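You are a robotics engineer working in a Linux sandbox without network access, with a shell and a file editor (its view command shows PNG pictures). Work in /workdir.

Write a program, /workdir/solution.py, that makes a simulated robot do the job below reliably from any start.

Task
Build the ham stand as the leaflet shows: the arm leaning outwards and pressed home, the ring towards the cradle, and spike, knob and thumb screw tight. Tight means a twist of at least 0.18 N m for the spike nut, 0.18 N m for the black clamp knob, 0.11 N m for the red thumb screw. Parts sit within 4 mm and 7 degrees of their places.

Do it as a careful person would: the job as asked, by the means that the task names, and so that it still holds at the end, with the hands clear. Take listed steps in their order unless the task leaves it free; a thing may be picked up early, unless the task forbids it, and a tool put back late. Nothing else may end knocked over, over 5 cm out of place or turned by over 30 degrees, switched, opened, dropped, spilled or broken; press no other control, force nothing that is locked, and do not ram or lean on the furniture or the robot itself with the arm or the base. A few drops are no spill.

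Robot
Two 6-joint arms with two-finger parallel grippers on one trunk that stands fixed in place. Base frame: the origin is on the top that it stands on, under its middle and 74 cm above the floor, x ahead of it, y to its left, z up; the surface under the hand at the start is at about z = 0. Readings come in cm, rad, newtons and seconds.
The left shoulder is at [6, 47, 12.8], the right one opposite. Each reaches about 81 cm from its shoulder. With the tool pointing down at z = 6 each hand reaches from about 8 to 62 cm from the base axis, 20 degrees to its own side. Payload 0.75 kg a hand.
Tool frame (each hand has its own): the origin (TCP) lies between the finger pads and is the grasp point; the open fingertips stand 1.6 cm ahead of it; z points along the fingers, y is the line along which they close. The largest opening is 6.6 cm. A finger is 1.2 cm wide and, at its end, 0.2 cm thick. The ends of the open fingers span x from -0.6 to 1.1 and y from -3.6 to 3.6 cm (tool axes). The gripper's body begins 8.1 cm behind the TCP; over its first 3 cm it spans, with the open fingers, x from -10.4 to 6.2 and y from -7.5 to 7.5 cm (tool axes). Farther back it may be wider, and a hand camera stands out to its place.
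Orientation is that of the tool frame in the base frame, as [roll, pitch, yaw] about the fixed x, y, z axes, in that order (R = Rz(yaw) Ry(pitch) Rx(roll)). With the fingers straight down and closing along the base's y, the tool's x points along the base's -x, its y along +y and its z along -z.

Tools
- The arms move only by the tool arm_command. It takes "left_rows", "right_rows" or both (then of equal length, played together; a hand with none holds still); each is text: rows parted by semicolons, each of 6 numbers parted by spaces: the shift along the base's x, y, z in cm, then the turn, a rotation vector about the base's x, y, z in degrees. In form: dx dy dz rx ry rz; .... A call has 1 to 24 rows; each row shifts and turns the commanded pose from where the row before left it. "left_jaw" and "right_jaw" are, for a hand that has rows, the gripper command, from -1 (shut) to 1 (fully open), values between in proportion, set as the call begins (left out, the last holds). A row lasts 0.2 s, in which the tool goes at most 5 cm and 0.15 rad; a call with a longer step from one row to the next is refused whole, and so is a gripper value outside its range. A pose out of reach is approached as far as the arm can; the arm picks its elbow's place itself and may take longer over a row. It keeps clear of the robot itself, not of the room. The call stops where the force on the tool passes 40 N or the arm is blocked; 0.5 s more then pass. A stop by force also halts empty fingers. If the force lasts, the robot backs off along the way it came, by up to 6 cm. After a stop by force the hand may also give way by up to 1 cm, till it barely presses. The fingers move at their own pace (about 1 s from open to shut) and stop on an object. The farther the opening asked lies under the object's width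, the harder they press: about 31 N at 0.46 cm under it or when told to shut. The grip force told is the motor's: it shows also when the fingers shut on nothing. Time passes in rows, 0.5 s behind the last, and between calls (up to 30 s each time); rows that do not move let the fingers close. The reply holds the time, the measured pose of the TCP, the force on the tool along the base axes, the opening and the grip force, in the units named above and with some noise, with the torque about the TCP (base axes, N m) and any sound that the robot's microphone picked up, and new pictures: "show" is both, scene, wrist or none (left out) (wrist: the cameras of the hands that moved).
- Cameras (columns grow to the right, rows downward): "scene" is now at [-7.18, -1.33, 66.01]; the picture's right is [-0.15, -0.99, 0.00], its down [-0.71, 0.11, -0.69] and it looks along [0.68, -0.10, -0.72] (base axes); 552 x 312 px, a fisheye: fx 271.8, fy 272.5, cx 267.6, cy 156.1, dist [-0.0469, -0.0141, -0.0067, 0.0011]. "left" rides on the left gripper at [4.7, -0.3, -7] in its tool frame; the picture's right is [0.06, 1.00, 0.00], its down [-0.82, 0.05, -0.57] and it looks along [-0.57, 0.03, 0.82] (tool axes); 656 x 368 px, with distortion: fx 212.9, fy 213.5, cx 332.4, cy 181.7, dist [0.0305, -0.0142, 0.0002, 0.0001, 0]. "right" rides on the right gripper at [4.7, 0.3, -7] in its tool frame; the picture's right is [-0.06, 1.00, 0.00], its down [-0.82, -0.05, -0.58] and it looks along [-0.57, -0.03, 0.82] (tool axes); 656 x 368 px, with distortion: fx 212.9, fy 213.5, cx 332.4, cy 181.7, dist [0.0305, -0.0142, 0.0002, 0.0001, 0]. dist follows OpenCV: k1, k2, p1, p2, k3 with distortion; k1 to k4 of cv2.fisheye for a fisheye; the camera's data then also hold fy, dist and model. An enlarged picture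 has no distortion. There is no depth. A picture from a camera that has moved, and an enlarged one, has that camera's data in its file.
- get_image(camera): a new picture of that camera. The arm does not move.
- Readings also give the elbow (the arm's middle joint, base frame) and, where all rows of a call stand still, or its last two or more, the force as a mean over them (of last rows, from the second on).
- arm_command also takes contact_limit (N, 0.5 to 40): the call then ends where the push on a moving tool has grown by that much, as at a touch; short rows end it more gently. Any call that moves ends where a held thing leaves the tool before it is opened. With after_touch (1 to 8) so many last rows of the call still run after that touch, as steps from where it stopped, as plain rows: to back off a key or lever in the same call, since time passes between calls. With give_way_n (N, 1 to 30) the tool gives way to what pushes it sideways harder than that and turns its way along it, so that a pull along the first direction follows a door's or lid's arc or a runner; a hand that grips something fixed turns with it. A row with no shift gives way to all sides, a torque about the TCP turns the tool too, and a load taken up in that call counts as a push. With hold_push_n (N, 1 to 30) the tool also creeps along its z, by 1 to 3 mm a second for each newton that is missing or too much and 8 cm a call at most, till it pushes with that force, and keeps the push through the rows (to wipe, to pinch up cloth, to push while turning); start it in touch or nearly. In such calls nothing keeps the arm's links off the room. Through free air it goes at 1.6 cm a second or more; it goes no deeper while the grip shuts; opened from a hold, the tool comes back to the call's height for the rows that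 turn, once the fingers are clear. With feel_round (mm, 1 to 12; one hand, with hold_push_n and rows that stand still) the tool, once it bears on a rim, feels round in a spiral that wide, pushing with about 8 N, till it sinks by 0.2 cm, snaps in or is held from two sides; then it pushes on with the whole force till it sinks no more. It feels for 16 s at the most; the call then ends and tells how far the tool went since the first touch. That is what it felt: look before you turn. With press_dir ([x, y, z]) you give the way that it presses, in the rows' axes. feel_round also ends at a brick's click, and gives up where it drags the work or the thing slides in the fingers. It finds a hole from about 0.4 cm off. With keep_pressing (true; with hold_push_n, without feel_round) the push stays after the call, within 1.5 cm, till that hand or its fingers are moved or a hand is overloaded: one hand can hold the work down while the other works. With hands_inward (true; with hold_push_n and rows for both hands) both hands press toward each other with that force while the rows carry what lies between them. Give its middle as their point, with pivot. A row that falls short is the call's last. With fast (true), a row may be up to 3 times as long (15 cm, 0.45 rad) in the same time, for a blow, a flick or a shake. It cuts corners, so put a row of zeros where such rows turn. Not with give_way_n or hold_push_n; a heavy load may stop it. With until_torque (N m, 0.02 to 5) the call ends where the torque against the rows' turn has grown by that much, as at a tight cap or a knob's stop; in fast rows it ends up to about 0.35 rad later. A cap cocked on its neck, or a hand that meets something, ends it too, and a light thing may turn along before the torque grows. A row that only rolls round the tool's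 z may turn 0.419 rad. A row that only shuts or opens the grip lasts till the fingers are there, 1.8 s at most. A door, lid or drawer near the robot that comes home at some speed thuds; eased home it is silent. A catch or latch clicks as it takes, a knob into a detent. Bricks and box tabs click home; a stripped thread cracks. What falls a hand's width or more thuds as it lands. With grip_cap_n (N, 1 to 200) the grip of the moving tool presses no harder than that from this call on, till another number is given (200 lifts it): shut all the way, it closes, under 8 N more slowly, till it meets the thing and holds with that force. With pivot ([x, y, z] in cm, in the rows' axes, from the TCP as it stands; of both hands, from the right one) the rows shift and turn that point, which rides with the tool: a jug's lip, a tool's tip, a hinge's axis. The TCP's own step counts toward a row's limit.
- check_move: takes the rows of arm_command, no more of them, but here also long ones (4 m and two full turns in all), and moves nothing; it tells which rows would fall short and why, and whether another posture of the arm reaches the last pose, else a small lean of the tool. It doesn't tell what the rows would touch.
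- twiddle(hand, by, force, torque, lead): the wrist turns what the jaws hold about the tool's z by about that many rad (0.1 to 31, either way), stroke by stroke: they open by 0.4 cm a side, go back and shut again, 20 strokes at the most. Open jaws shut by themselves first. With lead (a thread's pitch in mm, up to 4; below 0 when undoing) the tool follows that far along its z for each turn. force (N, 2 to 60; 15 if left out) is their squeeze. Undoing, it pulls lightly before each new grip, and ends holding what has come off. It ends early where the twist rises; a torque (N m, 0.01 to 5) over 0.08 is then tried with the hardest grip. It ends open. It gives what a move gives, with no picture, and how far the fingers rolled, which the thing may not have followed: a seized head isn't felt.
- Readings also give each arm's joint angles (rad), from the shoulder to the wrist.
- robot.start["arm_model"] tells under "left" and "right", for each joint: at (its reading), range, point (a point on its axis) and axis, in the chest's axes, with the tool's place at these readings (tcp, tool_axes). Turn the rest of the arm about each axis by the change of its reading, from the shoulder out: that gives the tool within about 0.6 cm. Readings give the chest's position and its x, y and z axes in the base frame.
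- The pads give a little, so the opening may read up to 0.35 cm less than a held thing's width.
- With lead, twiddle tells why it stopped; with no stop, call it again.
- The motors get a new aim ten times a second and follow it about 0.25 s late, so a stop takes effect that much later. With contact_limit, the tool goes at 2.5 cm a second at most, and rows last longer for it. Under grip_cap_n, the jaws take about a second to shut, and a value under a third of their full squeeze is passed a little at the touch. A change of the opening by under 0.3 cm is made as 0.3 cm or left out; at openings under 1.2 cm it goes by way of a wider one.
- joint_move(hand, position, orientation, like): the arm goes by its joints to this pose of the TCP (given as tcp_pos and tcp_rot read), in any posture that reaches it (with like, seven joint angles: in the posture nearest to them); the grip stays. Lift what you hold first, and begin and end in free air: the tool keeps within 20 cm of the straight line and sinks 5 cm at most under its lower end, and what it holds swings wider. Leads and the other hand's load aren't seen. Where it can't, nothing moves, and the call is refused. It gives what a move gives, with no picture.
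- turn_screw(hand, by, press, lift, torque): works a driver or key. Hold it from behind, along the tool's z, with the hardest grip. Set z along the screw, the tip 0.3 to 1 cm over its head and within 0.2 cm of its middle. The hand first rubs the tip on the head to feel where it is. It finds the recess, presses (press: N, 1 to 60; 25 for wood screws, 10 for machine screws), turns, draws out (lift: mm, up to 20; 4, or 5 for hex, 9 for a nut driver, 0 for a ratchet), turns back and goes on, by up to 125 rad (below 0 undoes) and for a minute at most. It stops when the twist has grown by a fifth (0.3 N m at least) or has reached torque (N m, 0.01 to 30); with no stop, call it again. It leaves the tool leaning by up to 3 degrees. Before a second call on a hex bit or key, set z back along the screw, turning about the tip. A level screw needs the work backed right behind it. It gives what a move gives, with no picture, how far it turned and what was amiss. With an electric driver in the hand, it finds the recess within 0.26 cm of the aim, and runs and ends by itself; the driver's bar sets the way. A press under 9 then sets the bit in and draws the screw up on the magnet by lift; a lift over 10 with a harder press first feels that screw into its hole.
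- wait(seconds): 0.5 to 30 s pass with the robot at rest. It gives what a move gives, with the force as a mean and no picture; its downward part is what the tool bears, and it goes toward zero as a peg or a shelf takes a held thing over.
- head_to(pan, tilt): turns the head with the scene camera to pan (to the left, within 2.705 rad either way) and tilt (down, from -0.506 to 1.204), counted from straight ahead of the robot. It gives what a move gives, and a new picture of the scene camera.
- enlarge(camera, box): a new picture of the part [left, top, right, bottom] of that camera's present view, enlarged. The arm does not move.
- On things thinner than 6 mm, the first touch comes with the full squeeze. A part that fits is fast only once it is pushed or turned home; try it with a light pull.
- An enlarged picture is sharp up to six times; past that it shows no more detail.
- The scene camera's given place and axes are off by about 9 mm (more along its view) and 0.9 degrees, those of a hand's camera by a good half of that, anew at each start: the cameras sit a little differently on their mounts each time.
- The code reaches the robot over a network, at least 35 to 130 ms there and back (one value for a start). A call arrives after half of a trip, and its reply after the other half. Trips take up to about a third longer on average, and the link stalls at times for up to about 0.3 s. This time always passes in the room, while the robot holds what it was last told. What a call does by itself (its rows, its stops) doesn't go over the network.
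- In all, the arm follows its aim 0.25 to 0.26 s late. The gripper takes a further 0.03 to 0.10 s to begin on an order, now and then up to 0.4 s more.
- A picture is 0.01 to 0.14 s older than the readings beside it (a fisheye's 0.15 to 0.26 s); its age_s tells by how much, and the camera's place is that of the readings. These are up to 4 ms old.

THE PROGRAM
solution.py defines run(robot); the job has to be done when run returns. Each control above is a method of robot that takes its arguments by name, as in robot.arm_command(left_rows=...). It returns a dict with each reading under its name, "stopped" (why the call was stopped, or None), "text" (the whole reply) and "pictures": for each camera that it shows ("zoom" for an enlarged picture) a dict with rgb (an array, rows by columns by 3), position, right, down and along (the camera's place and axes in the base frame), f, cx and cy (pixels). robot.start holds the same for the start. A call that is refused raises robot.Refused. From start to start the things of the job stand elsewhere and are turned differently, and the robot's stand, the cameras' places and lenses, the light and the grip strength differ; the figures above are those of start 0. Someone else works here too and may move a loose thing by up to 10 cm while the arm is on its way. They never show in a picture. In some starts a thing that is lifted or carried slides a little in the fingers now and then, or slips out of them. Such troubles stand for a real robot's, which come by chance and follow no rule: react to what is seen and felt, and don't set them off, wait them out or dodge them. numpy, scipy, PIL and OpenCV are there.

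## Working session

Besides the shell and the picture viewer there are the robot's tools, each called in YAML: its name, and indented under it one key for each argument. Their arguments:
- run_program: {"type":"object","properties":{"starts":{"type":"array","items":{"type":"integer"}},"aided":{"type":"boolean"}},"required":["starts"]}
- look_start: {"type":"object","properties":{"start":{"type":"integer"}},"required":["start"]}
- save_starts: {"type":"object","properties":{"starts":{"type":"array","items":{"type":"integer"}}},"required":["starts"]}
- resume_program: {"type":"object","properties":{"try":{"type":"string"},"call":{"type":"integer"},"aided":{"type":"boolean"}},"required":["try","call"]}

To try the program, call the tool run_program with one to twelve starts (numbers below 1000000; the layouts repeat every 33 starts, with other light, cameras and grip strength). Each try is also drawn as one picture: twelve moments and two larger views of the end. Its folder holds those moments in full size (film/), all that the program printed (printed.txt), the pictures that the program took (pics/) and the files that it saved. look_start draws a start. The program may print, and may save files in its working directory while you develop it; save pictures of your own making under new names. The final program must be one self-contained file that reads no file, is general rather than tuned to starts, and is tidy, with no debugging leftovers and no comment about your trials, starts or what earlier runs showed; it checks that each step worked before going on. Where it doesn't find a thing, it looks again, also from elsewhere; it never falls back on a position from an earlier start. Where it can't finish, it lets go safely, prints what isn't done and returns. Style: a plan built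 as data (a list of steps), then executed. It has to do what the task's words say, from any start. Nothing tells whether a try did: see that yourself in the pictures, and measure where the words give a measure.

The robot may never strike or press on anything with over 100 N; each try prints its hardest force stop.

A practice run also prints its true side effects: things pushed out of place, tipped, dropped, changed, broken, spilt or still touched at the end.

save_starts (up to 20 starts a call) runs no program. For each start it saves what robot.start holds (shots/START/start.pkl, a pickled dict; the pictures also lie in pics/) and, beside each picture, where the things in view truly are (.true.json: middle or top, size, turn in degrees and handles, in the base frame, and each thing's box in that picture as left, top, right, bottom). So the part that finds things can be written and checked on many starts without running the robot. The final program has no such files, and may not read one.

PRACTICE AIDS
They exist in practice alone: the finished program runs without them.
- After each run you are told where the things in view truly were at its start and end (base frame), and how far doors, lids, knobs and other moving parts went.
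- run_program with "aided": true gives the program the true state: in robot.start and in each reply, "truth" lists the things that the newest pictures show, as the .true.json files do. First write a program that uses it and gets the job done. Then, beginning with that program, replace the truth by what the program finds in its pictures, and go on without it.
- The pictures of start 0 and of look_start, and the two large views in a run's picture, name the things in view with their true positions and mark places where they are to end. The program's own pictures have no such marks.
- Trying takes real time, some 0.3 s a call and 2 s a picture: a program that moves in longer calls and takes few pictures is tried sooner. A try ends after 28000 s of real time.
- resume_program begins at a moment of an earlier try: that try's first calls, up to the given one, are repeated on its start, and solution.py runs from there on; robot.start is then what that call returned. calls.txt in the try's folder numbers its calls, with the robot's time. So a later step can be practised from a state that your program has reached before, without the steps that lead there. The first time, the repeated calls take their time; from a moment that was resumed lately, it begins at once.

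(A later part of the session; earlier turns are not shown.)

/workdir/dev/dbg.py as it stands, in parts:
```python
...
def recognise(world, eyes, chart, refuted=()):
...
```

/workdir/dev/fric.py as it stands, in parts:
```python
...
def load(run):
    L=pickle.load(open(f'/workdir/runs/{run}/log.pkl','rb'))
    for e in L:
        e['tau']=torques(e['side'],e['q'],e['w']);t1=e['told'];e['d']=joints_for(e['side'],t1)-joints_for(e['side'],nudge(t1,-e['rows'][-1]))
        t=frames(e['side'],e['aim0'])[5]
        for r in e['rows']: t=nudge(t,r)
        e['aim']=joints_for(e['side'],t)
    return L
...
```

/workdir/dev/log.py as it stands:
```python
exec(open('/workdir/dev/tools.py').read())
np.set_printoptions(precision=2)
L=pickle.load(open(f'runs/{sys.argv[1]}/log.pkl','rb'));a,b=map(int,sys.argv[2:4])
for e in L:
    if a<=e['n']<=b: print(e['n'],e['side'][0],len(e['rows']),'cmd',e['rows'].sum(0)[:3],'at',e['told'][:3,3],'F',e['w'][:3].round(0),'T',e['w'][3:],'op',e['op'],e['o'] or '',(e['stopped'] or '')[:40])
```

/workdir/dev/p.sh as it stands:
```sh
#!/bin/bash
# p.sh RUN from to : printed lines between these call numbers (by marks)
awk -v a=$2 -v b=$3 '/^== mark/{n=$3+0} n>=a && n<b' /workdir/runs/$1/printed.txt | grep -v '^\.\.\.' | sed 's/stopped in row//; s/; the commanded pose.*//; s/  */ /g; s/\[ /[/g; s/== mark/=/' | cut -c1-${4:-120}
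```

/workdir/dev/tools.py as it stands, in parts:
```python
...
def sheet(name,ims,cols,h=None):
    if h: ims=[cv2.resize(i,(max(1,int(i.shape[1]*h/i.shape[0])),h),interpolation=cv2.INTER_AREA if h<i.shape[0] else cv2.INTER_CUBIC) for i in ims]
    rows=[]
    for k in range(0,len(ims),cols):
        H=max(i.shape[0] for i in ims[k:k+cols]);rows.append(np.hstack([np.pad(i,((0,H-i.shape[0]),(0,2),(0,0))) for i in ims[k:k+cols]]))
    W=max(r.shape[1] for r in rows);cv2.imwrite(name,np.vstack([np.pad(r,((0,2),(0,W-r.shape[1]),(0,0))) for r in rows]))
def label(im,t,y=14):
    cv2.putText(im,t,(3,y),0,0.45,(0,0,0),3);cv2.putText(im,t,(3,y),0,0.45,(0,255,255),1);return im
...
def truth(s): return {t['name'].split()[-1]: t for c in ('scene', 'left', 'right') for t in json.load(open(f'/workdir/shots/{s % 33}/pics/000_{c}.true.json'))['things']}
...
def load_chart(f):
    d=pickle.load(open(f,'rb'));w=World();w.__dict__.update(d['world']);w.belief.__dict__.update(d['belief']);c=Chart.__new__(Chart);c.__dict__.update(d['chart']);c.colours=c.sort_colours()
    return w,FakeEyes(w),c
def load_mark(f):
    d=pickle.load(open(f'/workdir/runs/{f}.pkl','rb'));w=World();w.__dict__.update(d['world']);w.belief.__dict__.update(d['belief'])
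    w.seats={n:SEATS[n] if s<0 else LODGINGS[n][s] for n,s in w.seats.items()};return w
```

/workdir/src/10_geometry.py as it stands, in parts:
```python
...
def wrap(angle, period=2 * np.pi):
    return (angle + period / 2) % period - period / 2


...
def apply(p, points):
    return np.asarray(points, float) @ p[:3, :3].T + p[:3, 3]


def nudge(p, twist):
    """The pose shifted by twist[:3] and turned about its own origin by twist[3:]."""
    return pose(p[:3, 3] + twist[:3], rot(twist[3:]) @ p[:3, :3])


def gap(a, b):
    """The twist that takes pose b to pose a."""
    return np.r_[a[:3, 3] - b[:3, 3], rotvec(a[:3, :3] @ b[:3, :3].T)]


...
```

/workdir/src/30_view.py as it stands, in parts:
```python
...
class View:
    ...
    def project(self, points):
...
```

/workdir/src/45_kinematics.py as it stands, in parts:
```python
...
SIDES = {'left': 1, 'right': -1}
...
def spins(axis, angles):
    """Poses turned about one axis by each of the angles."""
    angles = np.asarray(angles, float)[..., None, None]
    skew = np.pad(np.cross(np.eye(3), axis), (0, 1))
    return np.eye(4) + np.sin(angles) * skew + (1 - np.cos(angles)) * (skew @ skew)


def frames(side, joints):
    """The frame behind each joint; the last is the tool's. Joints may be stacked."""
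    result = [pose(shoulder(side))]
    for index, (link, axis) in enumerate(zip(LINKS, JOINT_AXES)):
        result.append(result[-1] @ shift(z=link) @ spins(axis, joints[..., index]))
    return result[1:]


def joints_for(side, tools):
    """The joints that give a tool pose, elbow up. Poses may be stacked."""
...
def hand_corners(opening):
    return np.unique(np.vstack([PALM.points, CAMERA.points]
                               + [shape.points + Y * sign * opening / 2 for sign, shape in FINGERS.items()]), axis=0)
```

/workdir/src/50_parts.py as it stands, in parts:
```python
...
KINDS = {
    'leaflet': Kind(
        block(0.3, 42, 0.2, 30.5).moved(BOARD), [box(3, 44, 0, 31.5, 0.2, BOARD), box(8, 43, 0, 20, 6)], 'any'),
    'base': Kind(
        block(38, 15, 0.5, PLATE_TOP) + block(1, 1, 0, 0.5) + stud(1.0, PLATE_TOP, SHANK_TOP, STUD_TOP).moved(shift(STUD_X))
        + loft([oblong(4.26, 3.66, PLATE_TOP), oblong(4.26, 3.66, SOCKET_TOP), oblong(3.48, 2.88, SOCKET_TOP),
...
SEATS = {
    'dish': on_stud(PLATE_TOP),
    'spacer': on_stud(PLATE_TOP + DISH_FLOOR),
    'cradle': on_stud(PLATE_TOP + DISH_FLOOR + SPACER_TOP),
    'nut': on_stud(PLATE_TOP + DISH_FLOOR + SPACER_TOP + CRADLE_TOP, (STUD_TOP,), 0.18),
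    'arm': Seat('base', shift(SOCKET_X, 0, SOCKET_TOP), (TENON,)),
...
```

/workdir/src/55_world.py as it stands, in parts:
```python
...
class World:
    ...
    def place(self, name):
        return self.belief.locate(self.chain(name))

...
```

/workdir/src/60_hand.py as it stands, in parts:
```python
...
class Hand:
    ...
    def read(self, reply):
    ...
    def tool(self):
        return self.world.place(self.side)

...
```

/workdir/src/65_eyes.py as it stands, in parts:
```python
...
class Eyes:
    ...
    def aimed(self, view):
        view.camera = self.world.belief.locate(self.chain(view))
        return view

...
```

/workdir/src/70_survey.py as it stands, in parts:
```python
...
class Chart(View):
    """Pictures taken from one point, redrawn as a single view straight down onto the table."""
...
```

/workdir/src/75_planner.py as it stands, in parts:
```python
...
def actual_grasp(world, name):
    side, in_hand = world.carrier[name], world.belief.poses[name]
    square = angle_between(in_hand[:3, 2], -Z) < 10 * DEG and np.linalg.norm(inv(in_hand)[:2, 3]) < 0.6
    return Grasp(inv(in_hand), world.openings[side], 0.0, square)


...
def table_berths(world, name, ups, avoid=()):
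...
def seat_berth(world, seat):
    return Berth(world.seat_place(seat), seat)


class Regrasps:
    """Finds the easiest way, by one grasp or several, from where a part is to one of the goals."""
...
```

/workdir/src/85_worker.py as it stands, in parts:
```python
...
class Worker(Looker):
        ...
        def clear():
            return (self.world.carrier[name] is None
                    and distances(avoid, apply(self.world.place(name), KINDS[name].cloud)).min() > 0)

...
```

```bash
cd /workdir && cat src/70_survey.py; grep -m1 "chart scene" runs/027_start22/printed.txt | cut -c130-; python3 - <<'E'
import json
for c in ('scene','left','right'):
    for t in json.load(open(f'/workdir/shots/22/pics/000_{c}.true.json'))['things']:
        if c=='scene': print(t['name'],t.get('middle'))
E
```

```text
# ---------------------------------------------------------------- finding things

def soft(value, low, high):
    return np.clip((value - low) / (high - low), 0, 1).astype(np.float32)


def grown(mask, pixels):
    return cv2.dilate(mask, cv2.getStructuringElement(cv2.MORPH_ELLIPSE, (2 * pixels + 1,) * 2))


@dataclass
class Sighting:
    name: str
    place: np.ndarray
    floor: float
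    score: float


class Chart(View):
    """Pictures taken from one point, redrawn as a single view straight down onto the table."""

    def __init__(self, views, low, high, scale=8):
        eye, self.scale = views[0].eye, scale       # pixels for each cm
        x, y = (np.arange(top, bottom, -1 / scale) for top, bottom in zip(high, low))
        ground = np.dstack([*np.meshgrid(x, y, indexing='ij'), np.zeros((len(x), len(y)))])
        rgb, self.seen = np.zeros(ground.shape, np.uint8), np.zeros(ground.shape[:2], bool)
        for view in views:
            pixels = view.project(ground)
            inside = view.inside(pixels, 1) & (unit(ground - eye) @ view.camera[:3, 2] > 0.47)
            rgb[inside] = view.sample(pixels, view.rgb)[inside]
            self.seen |= inside
        super().__init__(dict(rgb=rgb, f=eye[2] * self.scale, cx=(high[1] - eye[1]) * self.scale,
                              cy=(high[0] - eye[0]) * self.scale, position=eye, right=-Y, down=-X, along=-Z))
        self.source, self.mount = views[0].source, views[0].mount + [inv(views[0].camera) @ self.camera]
        self.colours = self.sort_colours()

    def sort_colours(self):
        """For each colour, how much each pixel has it. All are judged against the table's green."""
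        logs = np.log(cv2.GaussianBlur(self.rgb.astype(np.float32), (0, 0), 1.3) + 6)
        tone = np.dstack([logs[..., 0] - logs[..., 1], logs[..., 2] - logs[..., 1], logs.mean(axis=2)])
        lit = tone[self.seen & (tone[..., 2] > np.log(50))]
        green = -np.maximum(lit[:, 0] + lit[:, 1], 2 * lit[:, 0] + lit[:, 1] / 3)
        red, blue, light = (tone - np.median(lit[green > np.percentile(green, 96) - 0.1], axis=0)).transpose(2, 0, 1)
        other = np.max([soft(red + blue, 0.06, 0.2), soft(red, 0.15, 0.3), soft(light, -0.9, -1.3)], axis=0)
        bare = (1 - other) * self.seen
        around = cv2.blur(bare * light, (9 * self.scale,) * 2) / (cv2.blur(bare, (9 * self.scale,) * 2) + 0.02)
        other = np.maximum(other, 0.8 * soft(light - around, -0.3, -0.55))
        gold = soft(red, 0.2, 0.35) * soft(blue + 0.25 * red, -0.1, -0.3)
        scarlet = soft(red, 0.5, 0.8) * (1 - gold)
        grey = other * (1 - gold) * (1 - scarlet)
        return {'any': other, 'gold': gold, 'red': scarlet, 'grey': grey, 'black': grey * soft(light, -0.7, -1.1)}

    def point(self, pixel, height=0.0):
        """Where the ray through a pixel has this height."""
        ray = self.camera[:3, :3] @ np.r_[(pixel - self.middle) / self.focal, 1]
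        return self.eye + ray * (height - self.eye[2]) / ray[2]

    def table_top(self):
        """The top of the table, as a flat box."""
        bare = cv2.morphologyEx(np.uint8(self.seen & (self.colours['any'] < 0.3)), cv2.MORPH_OPEN, np.ones((15, 15)))
        outline = max(cv2.findContours(bare, cv2.RETR_EXTERNAL, cv2.CHAIN_APPROX_SIMPLE)[0], key=cv2.contourArea)
        corners = np.array([self.point(pixel) for pixel in cv2.boxPoints(cv2.minAreaRect(outline))])
        frame = pose(corners.mean(axis=0), rot(Z * wrap(heading(corners[1] - corners[0]), np.pi / 2)))
        return box(*np.ptp(apply(inv(frame), corners), axis=0)[:2], -1, 0, frame=frame)

    def spots(self, kind, free, count):
        """The pixels round which there is the most of a kind's colour."""
        width = kind.shape.radius * self.scale / 2
        small = cv2.resize(self.colours[kind.colour] * free, None, fx=0.25, fy=0.25, interpolation=cv2.INTER_AREA)
        density = cv2.GaussianBlur(small, (0, 0), width / 4)
        rows, columns = np.nonzero((density == grown(density, int(width / 2))) & (density > 0.15))
        return [np.array([columns[index], rows[index]]) * 4 + 1.5 for index in np.argsort(-density[rows, columns])[:count]]

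    def overlay(self, kind, guess, other, free):
        """Slides a pose to where its silhouette agrees best with what stands out from the table."""
        middle = apply(guess, kind.shape.centre)
        pixels, slack = self.project(apply(guess, kind.shape.points)), int(kind.shape.radius * self.scale * 0.6) + 4
        low, size = pixels.min(axis=0).astype(int) - self.scale, np.ptp(pixels, axis=0).astype(int) + 2 * self.scale + 1
        inside = self.silhouette(kind.shape.moved(guess), low, tuple(size[::-1])).astype(np.float32)
        rows, columns = (np.arange(low[axis] - slack, low[axis] + size[axis] + slack) for axis in (1, 0))
        common, covered, seen, around = (
            cv2.matchTemplate(image.take(rows, 0, mode='clip').take(columns, 1, mode='clip'), mask, cv2.TM_CCORR)
            for image, mask in ((other * self.colours[kind.colour], inside), (other, inside), (free, inside),
                                (other, grown(inside, self.scale - 1) - inside)))
        agreement = (common + 2 * covered) / 3 / (np.maximum(seen, min(0.6 * inside.sum(), 140 * self.scale ** 2)) + around)
        row, column = np.unravel_index(agreement.argmax(), agreement.shape)
        moved = self.point(self.project(middle) + [column - slack, row - slack], middle[2])
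        return agreement.max(), common[row, column] / max(seen[row, column], 1), pose(moved - middle) @ guess

    def sightings(self, name, free, blockers, floor, count):
        """The likeliest places of a thing among the free pixels."""
        kind, result = KINDS[name], []
        other = self.colours['any'] * free
        for pixel in self.spots(kind, free, count):
            for up in kind.rests:
                height = floor + apply(kind.rest(up), kind.shape.centre)[2]
                guesses = sorted((self.overlay(kind, shift(z=floor) @ kind.rest(up, self.point(pixel, height)[:2], yaw),
                                               other, free) for yaw in kind.yaws(up, np.pi / 12)), key=lambda guess: -guess[0])
                for agreement, colour, guess in guesses[:4]:
                    if agreement > max(0.38, guesses[0][0] - 0.15) and colour > 0.4:
                        place, _, support = fit(kind.shape, guess, spread((1, 1, 0.7), (0.03, 0.03, 0.2)), [self],
                                                blockers=blockers, reach=self.scale / 2 + kind.shape.radius / 2)
                        middle = apply(place, kind.shape.centre)
                        place = shift(z=floor) @ kind.settled(pose(self.point(self.project(middle), height) - middle) @ place)
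                        score = self.overlay(kind, place, other, free)[0] + support - 0.2 * (up is not kind.rests[0])
                        result.append(Sighting(name, place, floor, score))
        return result


BY_SIZE = (('leaflet',), ('base',), ('holder', 'arm', 'dish', 'cradle', 'ring'), ('spacer', 'knob', 'nut', 'washer', 'screw'))


def recognise(world, eyes, chart, refuted=()):
    """Lays the things that the world lacks into it, as far as the chart shows them."""
    for group in BY_SIZE:
        names = [name for name in group if name not in world.carrier]
        if not names:
            continue
        frame, half, _ = world.table
        top = eyes.aimed(chart).silhouette(block(*2 * half[:2] - 1.5, -0.1, 0).moved(frame @ shift(z=0.5))) * chart.seen
        blockers = world.shapes(without=None) + ROBOT_SHAPES
        free = np.float32(top > grown(np.max([chart.silhouette(shape) for shape in blockers], axis=0), int(0.6 * chart.scale)))
        found = [sighting for name in names for sighting in chart.sightings(name, free, blockers, 0.0, 2 + len(names))]
        taken = np.zeros_like(top)
        for sighting in sorted(found, key=lambda sighting: -sighting.score):
            mask = chart.silhouette(KINDS[sighting.name].shape.moved(sighting.place))
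            doubted = any(name == sighting.name and np.linalg.norm(point - sighting.place[:3, 3]) < 4 for name, point in refuted)
            if (sighting.name not in world.carrier and sighting.score > 0.95 and not doubted
                    and (mask & taken).sum() < 0.3 * mask.sum()):
                taken |= mask
                world.lay(sighting.name, sighting.place, 2.0, 3 * DEG)
                eyes.anchor(chart, sighting)
9; nut 1.06;    #3 chart scene leaflet[59.7  1.8 13.2] base[29.5  4.   3.3] holder[ 44.3 -25.4   1.2] arm[ 43.4 -43.6   1.7] cradle[19.9 32.3  2.1] dish[53.4 37.4  0.9] ring[ 17.2 -22.3   4.3] spacer[29.4 47.5  1. ] washer[ 22.1 -40.9   0.4] knob[ 28.9 -38.4   1.4] screw[ 32.2 -21.8   0.9] nut[ 62.5 -62.1   1.3] MISSING []
slate stand base None
steel drip dish None
black spacer None
steel ham cradle None
hoof ring None
thick brass washer None
spike nut None
wooden stand arm None
black clamp knob None
red thumb screw None
small parts holder None
leaflet None
```

View /workdir/runs/027_start22/v003.jpg

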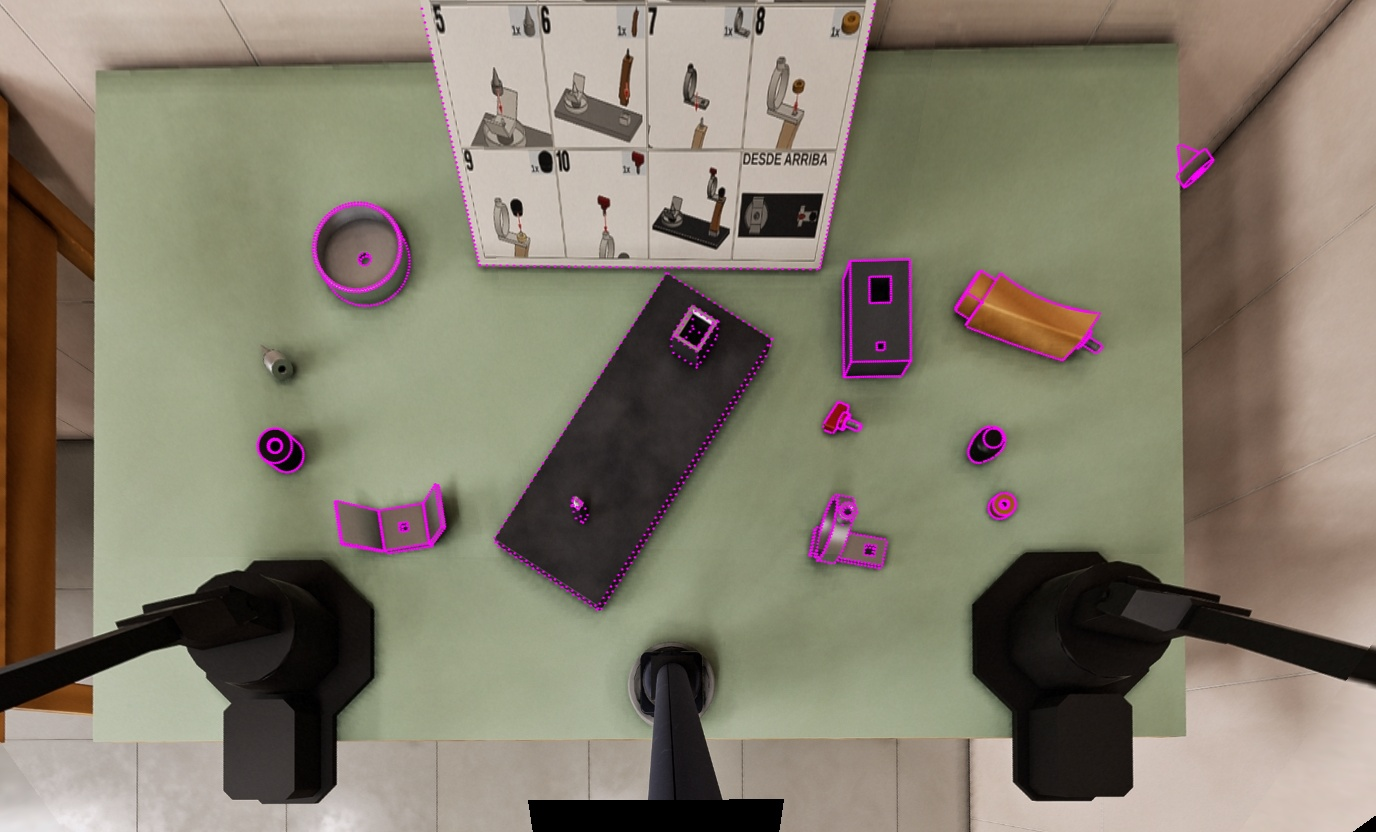

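```bash
cd /workdir && cat dev/tools.py | cut -c1-220 && ls runs/*/chart003.pkl && nproc && free -g | head -2
```

```text
import glob,pickle,sys,json,time
for f in sorted(glob.glob('/workdir/src/*.py')): exec(compile(open(f).read(),f,'exec'))
np.set_printoptions(precision=3, suppress=True, linewidth=200)
def draw(view,items,k=1,gamma=0.7,crop=None,blockers=()):
    im=(255*(view.rgb[...,::-1]/255.)**gamma).astype('uint8');im=cv2.resize(im,None,fx=k,fy=k,interpolation=cv2.INTER_CUBIC)
    allp=[]
    for i,(s,p) in enumerate(items):
        pts,_=view.outline(s,p,blockers,count=500);u=(view.project(apply(p,pts))+.5)*k-.5;allp.append(u)
        for a in u: cv2.circle(im,(int(round(a[0]*16)),int(round(a[1]*16))),10,[(255,255,0),(255,0,255),(0,255,255),(0,255,0)][i%4],-1,cv2.LINE_AA,4)
    if crop is not None and len(np.vstack(allp)):
        u=np.vstack(allp);lo=np.maximum(u.min(0)-crop,0).astype(int);hi=(u.max(0)+crop).astype(int);im=im[lo[1]:hi[1],lo[0]:hi[0]]
    return im
def sheet(name,ims,cols,h=None):
    if h: ims=[cv2.resize(i,(max(1,int(i.shape[1]*h/i.shape[0])),h),interpolation=cv2.INTER_AREA if h<i.shape[0] else cv2.INTER_CUBIC) for i in ims]
    rows=[]
    for k in range(0,len(ims),cols):
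        H=max(i.shape[0] for i in ims[k:k+cols]);rows.append(np.hstack([np.pad(i,((0,H-i.shape[0]),(0,2),(0,0))) for i in ims[k:k+cols]]))
    W=max(r.shape[1] for r in rows);cv2.imwrite(name,np.vstack([np.pad(r,((0,2),(0,W-r.shape[1]),(0,0))) for r in rows]))
def label(im,t,y=14):
    cv2.putText(im,t,(3,y),0,0.45,(0,0,0),3);cv2.putText(im,t,(3,y),0,0.45,(0,255,255),1);return im
def close(n,run='006_start0'): return View(pickle.load(open(f'/workdir/runs/{run}/{n}.pkl','rb'))[0])
def ortho(view,plane,x0,x1,y0,y1,k=60,gamma=.6):
    """picture rectified onto the xy plane of a pose, with a cm grid"""
    xs=np.arange(x0,x1,1/k);ys=np.arange(y1,y0,-1/k);g=np.stack(np.meshgrid(xs,ys),-1);P=apply(plane,np.dstack([g,0*g[...,0]]))
    im=(255*(view.sample(view.project(P),view.rgb)[...,::-1]/255.)**gamma).astype('uint8').copy()
    for x in range(int(np.ceil(x0)),int(x1)+1):
        for y in range(int(np.ceil(y0)),int(y1)+1): cv2.drawMarker(im,(int(round((x-x0)*k)),int(round((y1-y)*k))),(255,255,0),0,7)
        cv2.putText(im,str(x),(int((x-x0)*k)-4,12),0,.4,(0,255,255),1)
    for y in range(int(np.ceil(y0)),int(y1)+1): cv2.putText(im,str(y),(2,int((y1-y)*k)+4),0,.4,(0,255,255),1)
    return im
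def saved(f):
    d=pickle.load(open(f,'rb'));c=d['camera']
    v=View(dict(rgb=d['rgb'],f=d['focal'][0],fy=d['focal'][1],cx=d['middle'][0],cy=d['middle'][1],dist=d['dist'],model='fisheye' if d['fisheye'] else '',position=c[:3,3],right=c[:3,0],down=c[:3,1],along=c[:3,2]))
    w=World();w.joints=d['joints'];w.openings=d['openings'];w.carrier=d['carrier'];w.place=lambda n:d['places'][n]
    return v,d,w
def truth(s): return {t['name'].split()[-1]: t for c in ('scene', 'left', 'right') for t in json.load(open(f'/workdir/shots/{s % 33}/pics/000_{c}.true.json'))['things']}
class FakeEyes(Eyes):
    def __init__(self,w): self.world=w
def load_chart(f):
    d=pickle.load(open(f,'rb'));w=World();w.__dict__.update(d['world']);w.belief.__dict__.update(d['belief']);c=Chart.__new__(Chart);c.__dict__.update(d['chart']);c.colours=c.sort_colours()
    return w,FakeEyes(w),c
def load_mark(f):
    d=pickle.load(open(f'/workdir/runs/{f}.pkl','rb'));w=World();w.__dict__.update(d['world']);w.belief.__dict__.update(d['belief'])
    w.seats={n:SEATS[n] if s<0 else LODGINGS[n][s] for n,s in w.seats.items()};return w
runs/024_start18/chart003.pkl
runs/024_start8/chart003.pkl
runs/025_start18/chart003.pkl
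runs/025_start8/chart003.pkl
runs/027_start0/chart003.pkl
runs/027_start10/chart003.pkl
runs/027_start12/chart003.pkl
runs/027_start16/chart003.pkl
runs/027_start17/chart003.pkl
runs/027_start2/chart003.pkl
runs/027_start21/chart003.pkl
runs/027_start22/chart003.pkl
runs/027_start3/chart003.pkl
runs/027_start32/chart003.pkl
runs/027_start6/chart003.pkl
runs/027_start9/chart003.pkl
2
               total        used        free      shared  buff/cache   available
Mem:               3           0           3           0           0           3
```

```bash
cd /workdir && cat > dev/rec.py <<'E'
exec(open('/workdir/dev/tools.py').read())
import re
_s=Chart.sightings;ALL=[]
def s2(self,*a):
    r=_s(self,*a);ALL.extend(r);return r
Chart.sightings=s2
def tpos(t): return np.array(t.get('middle_cm',t.get('middle',t.get('position',t.get('center')))))
for f in sys.argv[1:]:
    ALL.clear();w,e,c=load_chart(f);s=int(re.search(r'start(\d+)',f)[1]);T=truth(s)
    recognise(w,e,c);out=[]
    for n in KINDS:
        if n not in T or n=='leaflet':continue
        t=[v for k,v in T[n].items() if k in('middle','centre','center','pos','position','xyz')or k.startswith('mid')][0]
        d=lambda p:np.linalg.norm(apply(p,KINDS[n].shape.centre)[:2]-t[:2])
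        good=max([x.score for x in ALL if x.name==n and d(x.place)<3.5],default=0);bad=max([x.score for x in ALL if x.name==n and d(x.place)>=3.5],default=0)
        ok=n in w.carrier and d(w.place(n))<3.5
        if not ok or good-bad<0.3 or good<1.25: out.append('%s%s %.2f/%.2f'%(n,'' if ok else '!!',good,bad))
    print(f[5:-13],*out,sep='  ',flush=True)
E
python3 -c "
import json;print(json.load(open('/workdir/shots/22/pics/000_scene.true.json'))['things'][6])"; time python3 dev/rec.py runs/02[57]*/chart003.pkl
```

```text
{'name': 'spike nut', 'centre': [41.0, 48.8, 1.3], 'size': [2.6, 2.6, 4.0], 'yaw': 42.0, 'tilt': 90, 'foot_top_z': [0.0, 2.6], 'box': [85, 113, 93, 123]}
025_start18  cradle 1.38/1.18  nut 1.30/1.11
025_start8  cradle 1.62/1.32  nut 1.41/1.12
027_start0  nut 1.22/1.12
027_start10  nut 1.38/1.15
027_start12  nut 1.35/1.11
027_start16  dish!! 0.00/1.49  spacer!! 1.35/1.71  cradle!! 0.82/1.46  nut 1.38/1.33  arm 1.57/1.37
027_start17  cradle 1.53/1.25
027_start2  cradle 1.39/1.21  nut 1.35/1.10
027_start21  nut!! 0.00/1.12  washer!! 0.00/0.00
027_start22  nut!! 0.00/1.13
027_start3  dish 1.24/1.47  nut 1.30/1.13
027_start32  nut 1.38/1.16
027_start6  nut 1.36/1.11
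027_start9  nut 1.39/1.10
real	7m7.527s
user	7m4.215s
sys	0m1.013s
```

```bash
cd /workdir && python3 - <<'E'
import cv2,numpy as np
ims=[cv2.resize(cv2.imread(f'runs/027_start{s}/v003.jpg')[40:760,60:1260],None,fx=.66,fy=.66,interpolation=cv2.INTER_AREA) for s in (16,21)]
cv2.imwrite('tmp/a.jpg',np.hstack(ims))
E
for s in 16 21; do grep -m1 "chart scene" runs/027_start$s/printed.txt; python3 -c "
import json;print([(t['name'].split()[-1],t['centre'][:2]) for t in json.load(open('/workdir/shots/$s/pics/000_scene.true.json'))['things']])"; done
```

```text
leaflet 1.68; base 1.79; holder 1.68; arm 1.57; dish 1.49; cradle 1.46; ring 1.46; spacer 1.71; washer 1.68; knob 1.63; screw 1.42; nut 1.38;    #3 chart scene leaflet[67.3 -0.1 13.1] base[26.3  8.1  3.3] holder[ 47.4 -24.6   1.2] arm[ 43.3 -18.4   1.7] dish[59.6 36.   0.9] cradle[58.6 52.7  2.1] ring[ 24.8 -20.    4.3] spacer[50.9 13.8  1. ] washer[ 25.8 -35.9   0.4] knob[44.7  2.   1.4] screw[49.  -4.9  0.9] nut[45.9 39.8  1.3] MISSING []
[('base', [24.1, 7.4]), ('dish', [56.2, 34.2]), ('spacer', [47.5, 12.7]), ('cradle', [55.0, 50.3]), ('ring', [22.6, -20.7]), ('washer', [23.5, -36.6]), ('nut', [42.9, 38.3]), ('arm', [40.7, -18.8]), ('knob', [41.7, 1.1]), ('screw', [45.9, -5.6]), ('holder', [44.5, -25.0]), ('leaflet', [64.8, -1.2])]
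leaflet 1.74; base 1.86; holder 1.82; arm 1.58; cradle 1.55; dish 1.44; ring 1.43; spacer 1.77; knob 1.64; screw 1.49;    #3 chart scene leaflet[59.2 -8.1 13.1] base[ 27.3 -10.3   3.3] holder[ 38.5 -41.2   1.2] arm[ 31.4 -46.6   1.7] cradle[13.8 14.7  2.1] dish[44.  36.8  1. ] ring[ 53.2 -42.7   4.3] spacer[37.1 18.6  1. ] knob[ 21.9 -28.4   1.4] screw[ 43.4 -30.8   0.9] MISSING ['nut', 'washer']
[('base', [27.2, -9.5]), ('dish', [42.0, 37.1]), ('spacer', [35.9, 19.2]), ('cradle', [13.3, 14.7]), ('ring', [54.0, -41.0]), ('washer', [17.4, -58.9]), ('nut', [15.7, 25.1]), ('arm', [32.7, -45.6]), ('knob', [22.7, -27.7]), ('screw', [44.0, -29.5]), ('holder', [39.5, -40.0]), ('leaflet', [60.2, -6.0])]
```

View /workdir/tmp/a.jpg

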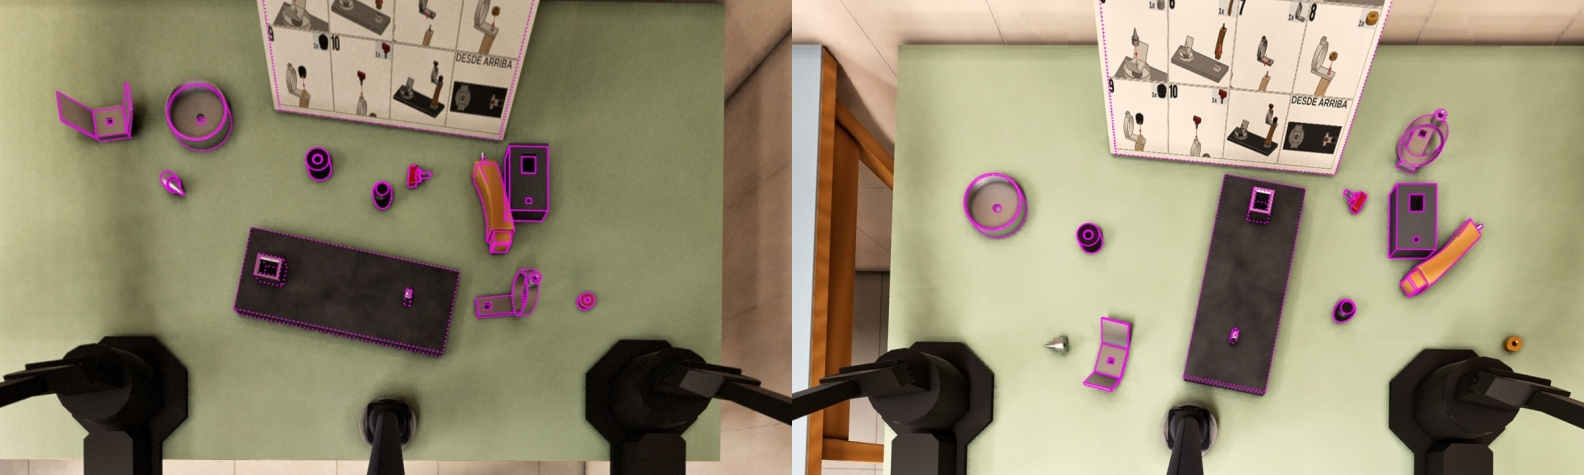

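```bash
cd /workdir && cat > dev/nutmask.py <<'E'
exec(open('/workdir/dev/tools.py').read())
import re
ims=[];ms=[]
for f in sorted(glob.glob('runs/02[57]*/chart003.pkl')):
    w,e,c=load_chart(f);s=int(re.search(r'start(\d+)',f)[1]);T=truth(s);e.aimed(c)
    u=c.project(np.array([T['nut']['centre']]))[0].astype(int)
    g=c.colours['any'][u[1]-40:u[1]+40,u[0]-40:u[0]+40];k=np.unravel_index(cv2.GaussianBlur(g,(0,0),6).argmax(),g.shape);u=u+np.array(k[::-1])-40
    sl=np.s_[u[1]-30:u[1]+30,u[0]-30:u[0]+30]
    ims.append(label(cv2.resize(c.rgb[sl][...,::-1],None,fx=2,fy=2),str(s)));ms.append(cv2.resize(np.dstack([c.colours['any'][sl]*255]*3).astype('uint8'),None,fx=2,fy=2))
sheet('tmp/a.jpg',ims+ms,len(ims))
E
python3 dev/nutmask.py; grep -h "nut [01]\.[0-9]*;.*chart [lr]" runs/02[457]*/printed.txt | cut -c1-100
```

```text
nut 1.37;    #35 chart left nut[45.7 29.8  1.3] MISSING []
nut 1.01;    #40 chart left nut[42.4 40.2  2. ] MISSING []
nut 1.01;    #13 chart right nut[ 5.8 -4.   1.3] MISSING ['washer']
nut 1.00;    #55 chart right nut[ 62.4 -63.8   1.3] MISSING []
nut 1.06;    #59 chart right nut[ 28.2 -35.8   1.3] MISSING []
```

View /workdir/tmp/a.jpg

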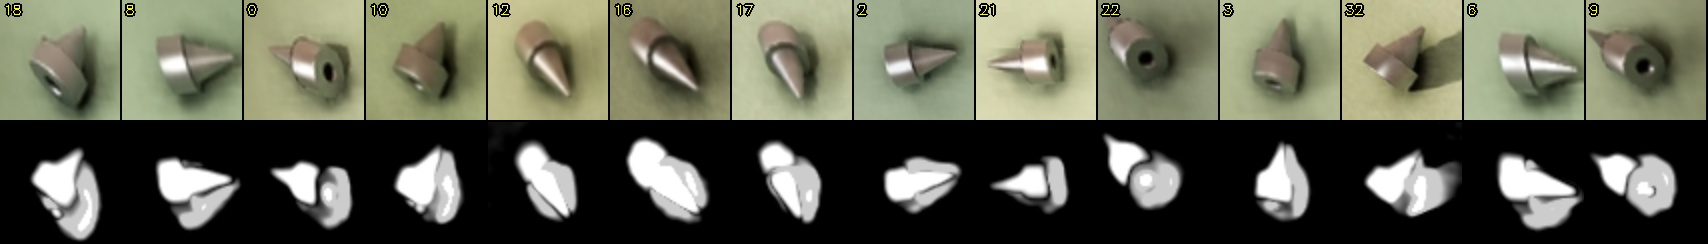

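```bash
cd /workdir && cat > dev/t12.py <<'E'
exec(open('/workdir/dev/tools.py').read())
w=load_mark('027_start12/mark_557');name='washer'
g=actual_grasp(w,name);print(g.tool,g.square)
bs=table_berths(w,name,[Z]);print(len(bs))
R=Regrasps(w,name,[],[seat_berth(w,SEATS[name])],bs)
print(np.isfinite(R.costs[:,:,-1]).any(axis=(1,2)).sum())
p=bs[0].place;print([ (p@s@g.tool@np.c_[hand_corners(g.opening),np.ones(len(hand_corners(g.opening)))].T)[2].min().round(3) for s in KINDS[name].spins[:2]])
E
python3 dev/t12.py; dev/p.sh 027_start3 335 368 170; python3 dev/log.py 027_start3 340 367 | cut -c1-150;  cat src/45_kinematics.py | sed -n '1,200p' | grep -n "def hand_c" -A14
```

```text
[[-0.715 -0.698  0.034 -0.171]
 [-0.698  0.716  0.008 -0.163]
 [-0.03  -0.018 -0.999  1.62 ]
 [ 0.     0.     0.     1.   ]] True
48
2
[np.float64(-0.045), np.float64(-0.045)]
= 335: pick nut
nut plan l(b 39, 4 t 1) 0s
 #64 left nut sup 0.89 surp 0.9 d [-0.02 -0.02 -0. ] [0.2 0.2 -0. ]
 #64 left base sup 0.74 surp 1.3 d [-0.12 -0. -0.06] [0. 0. -0.]
 #64 left cradle sup 0.86 surp 1.4 d [0.01 -0.05 0.07] [0. 0.4 -0.2]
 nut through gate 1.05 [-0.16 -0.07 1.04] axis [0.5 0.5] yaw -105.0 F [0.8, 0.2, 9.0] op 2.46
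fit nut: the nut does not go onto the base
nut plan l(b 38, 4 t 1) 0s
 #65 left nut sup 0.84 surp 2.1 d [-0.04 0.04 -0.18] [7.1 3.4 0. ]
 #65 left base sup 0.75 surp 1.2 d [-0.08 0.11 -0.07] [0.1 -0.1 -0. ]
 #65 left cradle sup 0.89 surp 1.5 d [0.02 -0.04 0.09] [0.3 0.2 0.1]
 nut through gate 1.05 [0.03 0.02 1.15] axis [0.8 0.3] yaw -104.9 F [2.8, -2.7, 13.9] op 2.43
fit nut: the nut does not go onto the base
nut plan l(b 39, 4 t 8) 0s
 #66 left nut sup 0.81 surp 2.0 d [0.03 -0.1 -0.39] [0.8 0. 0.1]
 #66 left base sup 0.71 surp 0.7 d [-0.06 -0.05 0.02] [0. -0.1 -0. ]
 #66 left cradle sup 0.89 surp 1.1 d [-0. -0.03 0.06] [-0. 0. -0.2]
 #66 left dish sup 0.96 surp 0.6 d [-0.01 0.01 -0.01] [0.1 0.1 -0. ]
 nut through gate 1.05 [0.01 -0. 0.89] axis [0.3 -0.1] yaw -99.7 F [3.4, -3.7, 13.3] op 2.43
 STOPPED 3 (left hand): the force on the tool passed its limit at 61 N (the readings are from after the 
fit nut: the left hand was stopped: 3 (left hand): the force on the tool passed its limit at 61 N (the readings are from after the stop)
= 367: begin tighten nut
 #67 left nut sup 0.59 surp 1.3 d [-0.15 -0.04 -0.07] [-0.6 -1.4 -0.6]
 stroke 5.75 h 0.78 T 0.05 op 2.5 2.5 False
 stroke 5.76 h 0.67 T 0.04 op 2.5 2.5 False
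 stroke 5.76 h 0.55 T -0.02 op 2.5 2.5 False
 #68 left nut sup 0.72 surp 1.0 d [-0.09 -0.03 0.03] [-0.1 -0.1 2. ]
 stroke 5.75 h 0.45 T 0.05 op 2.5 2.5 False
 stroke 5.75 h 0.34 T 0.04 op 2.5 2.5 False
 stroke 5.76 h 0.22 T 0.02 op 2.5 2.5 False
 #69 left nut sup 0.74 surp 0.7 d [-0.05 -0.05 0.08] [-0.1 -0. 0.2]
 STOPPED 13 (left hand): the torque grew by the amount asked
 twists [0. 0.06 0.05 0.06 0.05 0.09 0.12 0.05 0.05 0.07 0.13 0.15 0.14 0.14 0.16 0.17 0.04 0.12 0.13 0.16 0.15 0.31 0.39]
 stroke 2.24 h 0.15 T 0.39 op 2.5 0.0 True
 #70 left nut sup 0.47 surp 1.4 d [0.12 0.01 -0.04] [-0.6 -0.9 0.1]
nut [0.05 0.04 0.11 -0.66 0.04 160.01]
340 l 2 cmd [ 0.76 -2.28  0.06] at [37.99  3.79  9.47] F [-10.  13.  -3.] T [-0.11 -0.21 -0.03] op 2.5  
341 l 1 cmd [0.09 0.31 0.73] at [37.94  3.92  8.95] F [ 14. -17.   0.] T [0.2  0.3  0.01] op 2.5  
342 l 1 cmd [-0.14 -0.16  0.11] at [37.99  3.87  8.89] F [ 12. -16.  -0.] T [ 0.14  0.21 -0.05] op 2.5  
343 l 1 cmd [ 0.14 -0.08 -0.04] at [37.9   3.77  9.23] F [-3.  3. -6.] T [-0.18 -0.27  0.04] op 2.5  
344 l 1 cmd [-0.03  0.46 -2.32] at [37.9   3.98  8.47] F [ 6. -7. 12.] T [ 0.25  0.3  -0.05] op 2.5  
345 l 1 cmd [ 0.13 -0.48  2.73] at [37.94  3.92  9.07] F [-2.  2. -5.] T [-0.16 -0.2   0.  ] op 2.5  
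346 l 4 cmd [-0.2   0.18 -2.69] at [38.02  3.73  8.69] F [1. 0. 9.] T [0.02 0.02 0.  ] op 2.46  
347 l 2 cmd [ 0.25 -0.36  3.51] at [38.16  3.4  10.33] F [-3.  4. -5.] T [-0.31 -0.1   0.01] op 2.46  
348 l 1 cmd [-1.01  2.51 -1.09] at [37.27  5.71  9.25] F [ 12. -15.  -0.] T [ 0.29  0.08 -0.02] op 2.46  
350 l 2 cmd [ 0.41 -1.65  0.35] at [37.68  4.32  9.57] F [ 11. -14.  -1.] T [ 0.28  0.1  -0.06] op 2.43  
351 l 1 cmd [ 0.23  0.03 -2.  ] at [37.85  4.18  9.03] F [ 1. -2.  3.] T [ 0.28  0.11 -0.06] op 2.46  
352 l 3 cmd [-0.1  -0.07 -0.84] at [37.8   4.21  8.88] F [ 3. -3. 14.] T [ 0.35  0.16 -0.06] op 2.43  
353 l 2 cmd [ 0.27 -0.19  3.88] at [37.82  4.11 10.16] F [ 2. -2. -7.] T [-0.19 -0.3   0.03] op 2.43  
354 l 3 cmd [-1.2   2.01 -2.32] at [36.87  5.96  9.53] F [ 2. -2.  2.] T [ 0.23  0.08 -0.01] op 2.43  
356 l 2 cmd [ 0.88 -2.01  0.77] at [37.48  4.21 10.2 ] F [-9. 10. -2.] T [-0.1  -0.13  0.  ] op 2.43  
357 l 1 cmd [ 0.3   0.46 -1.24] at [37.74  4.37  9.44] F [ 1. -1.  4.] T [ 0.15  0.29 -0.03] op 2.43  
358 l 1 cmd [ 0.01 -0.74  2.16] at [37.71  4.07  9.46] F [ 6. -8. -4.] T [ 0.31  0.12 -0.08] op 2.43  
359 l 1 cmd [ 0.02  0.4  -0.01] at [37.62  4.19  9.48] F [ 3. -4. -6.] T [-0.19 -0.24  0.05] op 2.43  
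360 l 1 cmd [-0.01  0.32 -0.53] at [37.65  4.49  9.26] F [ 12. -14.  -0.] T [0.19 0.33 0.01] op 2.43  
361 l 1 cmd [-0.06 -0.54 -0.81] at [37.79  4.13  9.79] F [-8. 11. -2.] T [-0.16 -0.28 -0.05] op 2.43  
362 l 5 cmd [-0.16  0.43 -1.76] at [37.7   4.27  8.97] F [ 3. -4. 13.] T [ 0.26  0.18 -0.01] op 2.43  
363 l 24 cmd [ 0.54 -1.24  0.42] at [38.6   3.36  9.  ] F [-3.  4.  4.] T [-0.17 -0.12  0.08] op 2.43  
364 l 21 cmd [-0.66  1.08  0.97] at [38.53  3.3   8.99] F [ 3. -3.  7.] T [0.3  0.18 0.03] op 2.43  
365 l 1 cmd [0. 0. 0.] at [38.3   3.41  8.51] F [-1.  3.  2.] T [-0.25 -0.14 -0.02] op 3.94  
366 l 2 cmd [-1.66  2.11 -4.74] at [37.29  4.74  7.46] F [  8. -11.  31.] T [-0.28  0.24  0.38] op 3.97  
367 l 4 cmd [-1.06  1.62  0.7 ] at [37.13  5.38  7.49] F [ 9. -9.  8.] T [ 0.25  0.22 -0.06] op 3.9  stopped in row 3 (left hand): the force 
88:def hand_cloud(opening):
89-    return np.vstack([PALM_CLOUD] + [cloud + Y * sign * opening / 2 for sign, cloud in FINGER_CLOUDS.items()])
90-
91-
92:def hand_corners(opening):
93-    return np.unique(np.vstack([PALM.points, CAMERA.points]
94-                               + [shape.points + Y * sign * opening / 2 for sign, shape in FINGERS.items()]), axis=0)
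```

```bash
cd /workdir && sed -n '1,80p' src/45_kinematics.py && cat > dev/aim.py <<'E'
exec(open('/workdir/dev/tools.py').read())
np.set_printoptions(precision=2)
def jac(side,q):
    L=frames(side,q);p=L[5][:3,3];J=np.zeros((6,6))
    for j in range(6):
        d=np.zeros(6);d[j]=1e-5;J[:,j]=gap(frames(side,q+d)[5],L[5])/1e-5
    return J
def tau(e): return -(jac(e['side'],e['q'])*np.array([.01,.01,.01,1,1,1])[:,None]).T@e['w']
def daim(e):
    T=frames(e['side'],e['aim0'])[5]
    for r in e['rows']: T=nudge(T,r)
    return wrap(joints_for(e['side'],T)-e['aim0'])
if __name__=='__main__':
  for run in sys.argv[1:]:
    L=pickle.load(open(f'runs/{run}/log.pkl','rb'))
    for side in SIDES:
        S=[e for e in L if e['side']==side];A=[];B=[]
        for a,b in zip(S,S[1:]):
            if len(b['rows'])<=2 and not b['stopped'] and not a['stopped'] and not b['o'] and b['opening'] is None and np.abs(b['q0']-a['q']).max()<.002:
                A.append((daim(b)-(b['q']-a['q']))*1000);B.append(tau(b)-tau(a))
        A=np.array(A);B=np.array(B);k=(A*B).sum(0)/(B*B).sum(0);res=A-k*B
        print(run,side[0],len(A),'mrad/Nm',k,'sd A',A.std(0),'res',1.48*np.median(np.abs(res),0))
E
python3 dev/aim.py 027_start3 027_start6 027_start9 027_start2
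```

```text
# ---------------------------------------------------------------- kinematics
# Joints: pan, shoulder, elbow, forearm roll, wrist bend, tool roll. At zero the arm points straight up.

SIDES = {'left': 1, 'right': -1}
JOINT_AXES = (Z, Y, Y, Z, Y, Z)
UPPER_ARM, FOREARM, WRIST = 30.585, 30.0, 20.0
LINKS = (0.0, 0.0, UPPER_ARM, FOREARM, 0.0, WRIST)
LOWEST = np.array([-2.2, -1.45, 0.33, -1.9, 0.3, -2.95])
HIGHEST = np.array([2.2, 1.36, 2.8, 1.9, 2.13, 2.95])
LENS = shift(4.7, 0, -7)


def shoulder(side):
    return np.array([6.0, 47.0 * SIDES[side], 12.8])


def spins(axis, angles):
    """Poses turned about one axis by each of the angles."""
    angles = np.asarray(angles, float)[..., None, None]
    skew = np.pad(np.cross(np.eye(3), axis), (0, 1))
    return np.eye(4) + np.sin(angles) * skew + (1 - np.cos(angles)) * (skew @ skew)


def frames(side, joints):
    """The frame behind each joint; the last is the tool's. Joints may be stacked."""
    result = [pose(shoulder(side))]
    for index, (link, axis) in enumerate(zip(LINKS, JOINT_AXES)):
        result.append(result[-1] @ shift(z=link) @ spins(axis, joints[..., index]))
    return result[1:]


def joints_for(side, tools):
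    """The joints that give a tool pose, elbow up. Poses may be stacked."""
    wrist = tools[..., :3, 3] - WRIST * tools[..., :3, 2] - shoulder(side)
    pan = np.arctan2(wrist[..., 1], wrist[..., 0])
    cosine = (np.sum(wrist ** 2, axis=-1) - UPPER_ARM ** 2 - FOREARM ** 2) / (2 * UPPER_ARM * FOREARM)
    elbow = np.arccos(np.clip(cosine, -1, 1))
    lift = (np.arctan2(np.hypot(wrist[..., 0], wrist[..., 1]), wrist[..., 2])
            - np.arctan2(FOREARM * np.sin(elbow), UPPER_ARM + FOREARM * np.cos(elbow)))
    rest = spins(Y, -lift - elbow) @ spins(Z, -pan) @ tools
    return np.stack([pan, lift, elbow, np.arctan2(rest[..., 1, 2], rest[..., 0, 2]),
                     np.arccos(np.clip(rest[..., 2, 2], -1, 1)),
                     np.arctan2(rest[..., 2, 1], -rest[..., 2, 0])], axis=-1)


def leeway(joints):
    """How far the joints are from the nearest end of their range; below zero they are beyond it."""
    return np.minimum(joints - LOWEST, HIGHEST - joints).min(axis=-1)


def arm_chain(side, joints):
    """The chain from the table to the true tool, with the errors of foot, joints and wrist."""
    chain = [pose(shoulder(side)), side + ' foot']
    for index, (link, axis) in enumerate(zip(LINKS, JOINT_AXES)):
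        chain += [side + ' play'] * (index == 5)
        chain += [shift(z=link) @ spins(axis, joints[..., index]), f'{side} {index}']
    return chain


# The hand in its tool frame. A finger's sections: z, far x, near x, inner y, outer y (from the pad).
WIDEST, TIP, PAD_X = 6.6, 1.6, 0.2
FINGER = ((-8.1, -2.6, 1.4, 0.9, 4.2), (-4.0, -2.25, 2.3, 0.55, 3.3), (TIP, -0.55, 0.9, 0.0, 0.2))
PALM = loft([oblong(9, 8, -24), oblong(16.8, 15, -15, -2.0), oblong(16.8, 15, -11, -2.0), oblong(10.6, 15, -8.1, 0.9)])
CAMERA = loft([oblong(3.0, 4.4, -8.1, 4.9), oblong(1.6, 4.4, -6.8, 5.0)])
FINGER_LINES = np.array([
    [(0.83, 0.0, 1.57), (-0.18, 0.0, 1.57)], [(0.83, 0.0, 1.57), (0.83, 0.18, 1.57)],
    [(-0.18, 0.0, 1.57), (-2.5, 0.647, -4.83)], [(0.83, 0.0, 1.57), (1.708, 0.57, -3.23)],
    [(0.83, 0.176, 1.57), (1.486, 1.961, -2.03)], [(2.243, 1.1, -4.13), (2.307, 2.0, -4.13)]])


def finger_edges(opening):
    lines = FINGER_LINES + Y * opening / 2
    return wire(np.r_[lines, lines * [1, -1, 1]])


def finger(sign):
    return loft([oblong(near - far, outer - inner, z, (near + far) / 2, sign * (outer + inner) / 2)
                 for z, far, near, inner, outer in FINGER])
027_start3 l 379 mrad/Nm [ 3.    2.76  2.07  9.27 -0.68 28.16] sd A [ 4.86 16.49 11.04  5.68  6.57  6.41] res [ 3.14 12.53  5.89  4.93  6.39  5.2 ]
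027_start3 r 29 mrad/Nm [  6.94   3.26   3.18  15.36  -0.97 -14.54] sd A [ 4.35 12.39 13.83  4.92  6.91  6.36] res [ 4.34 10.76  3.9   4.35  6.5   5.24]
027_start6 l 217 mrad/Nm [ 0.32  2.56  2.13  0.06 -0.89 27.64] sd A [ 2.5  14.34  9.79  4.63  5.71  5.9 ] res [1.85 7.84 5.27 3.45 4.   4.93]
027_start6 r 34 mrad/Nm [ 3.65  2.7   2.2  10.54 -0.19 12.46] sd A [ 3.03 15.87 11.18  4.34  5.87  4.45] res [2.94 8.53 6.07 2.8  5.84 3.9 ]
027_start9 l 113 mrad/Nm [ 2.    3.49  2.56  6.78 -0.56  2.61] sd A [ 2.89 12.14  9.16  4.6   5.27  5.45] res [2.14 6.5  4.21 4.28 3.81 5.52]
027_start9 r 200 mrad/Nm [ 1.49  1.46  2.66  8.72 -0.91 38.35] sd A [ 3.41 11.61 10.37  5.2   5.53  5.93] res [2.93 5.95 4.24 4.4  4.62 4.72]
027_start2 l 218 mrad/Nm [ 0.62  1.64  2.13  9.2  -0.98 24.71] sd A [ 3.2  16.15 11.11  5.84  6.65  6.67] res [ 3.29 13.5   5.77  5.41  5.85  6.08]
027_start2 r 75 mrad/Nm [ 2.53  0.37  2.53  6.22 -0.7   9.54] sd A [ 3.31 16.38 12.74  4.9   6.28  6.9 ] res [2.72 4.52 5.72 4.78 3.88 5.32]
```

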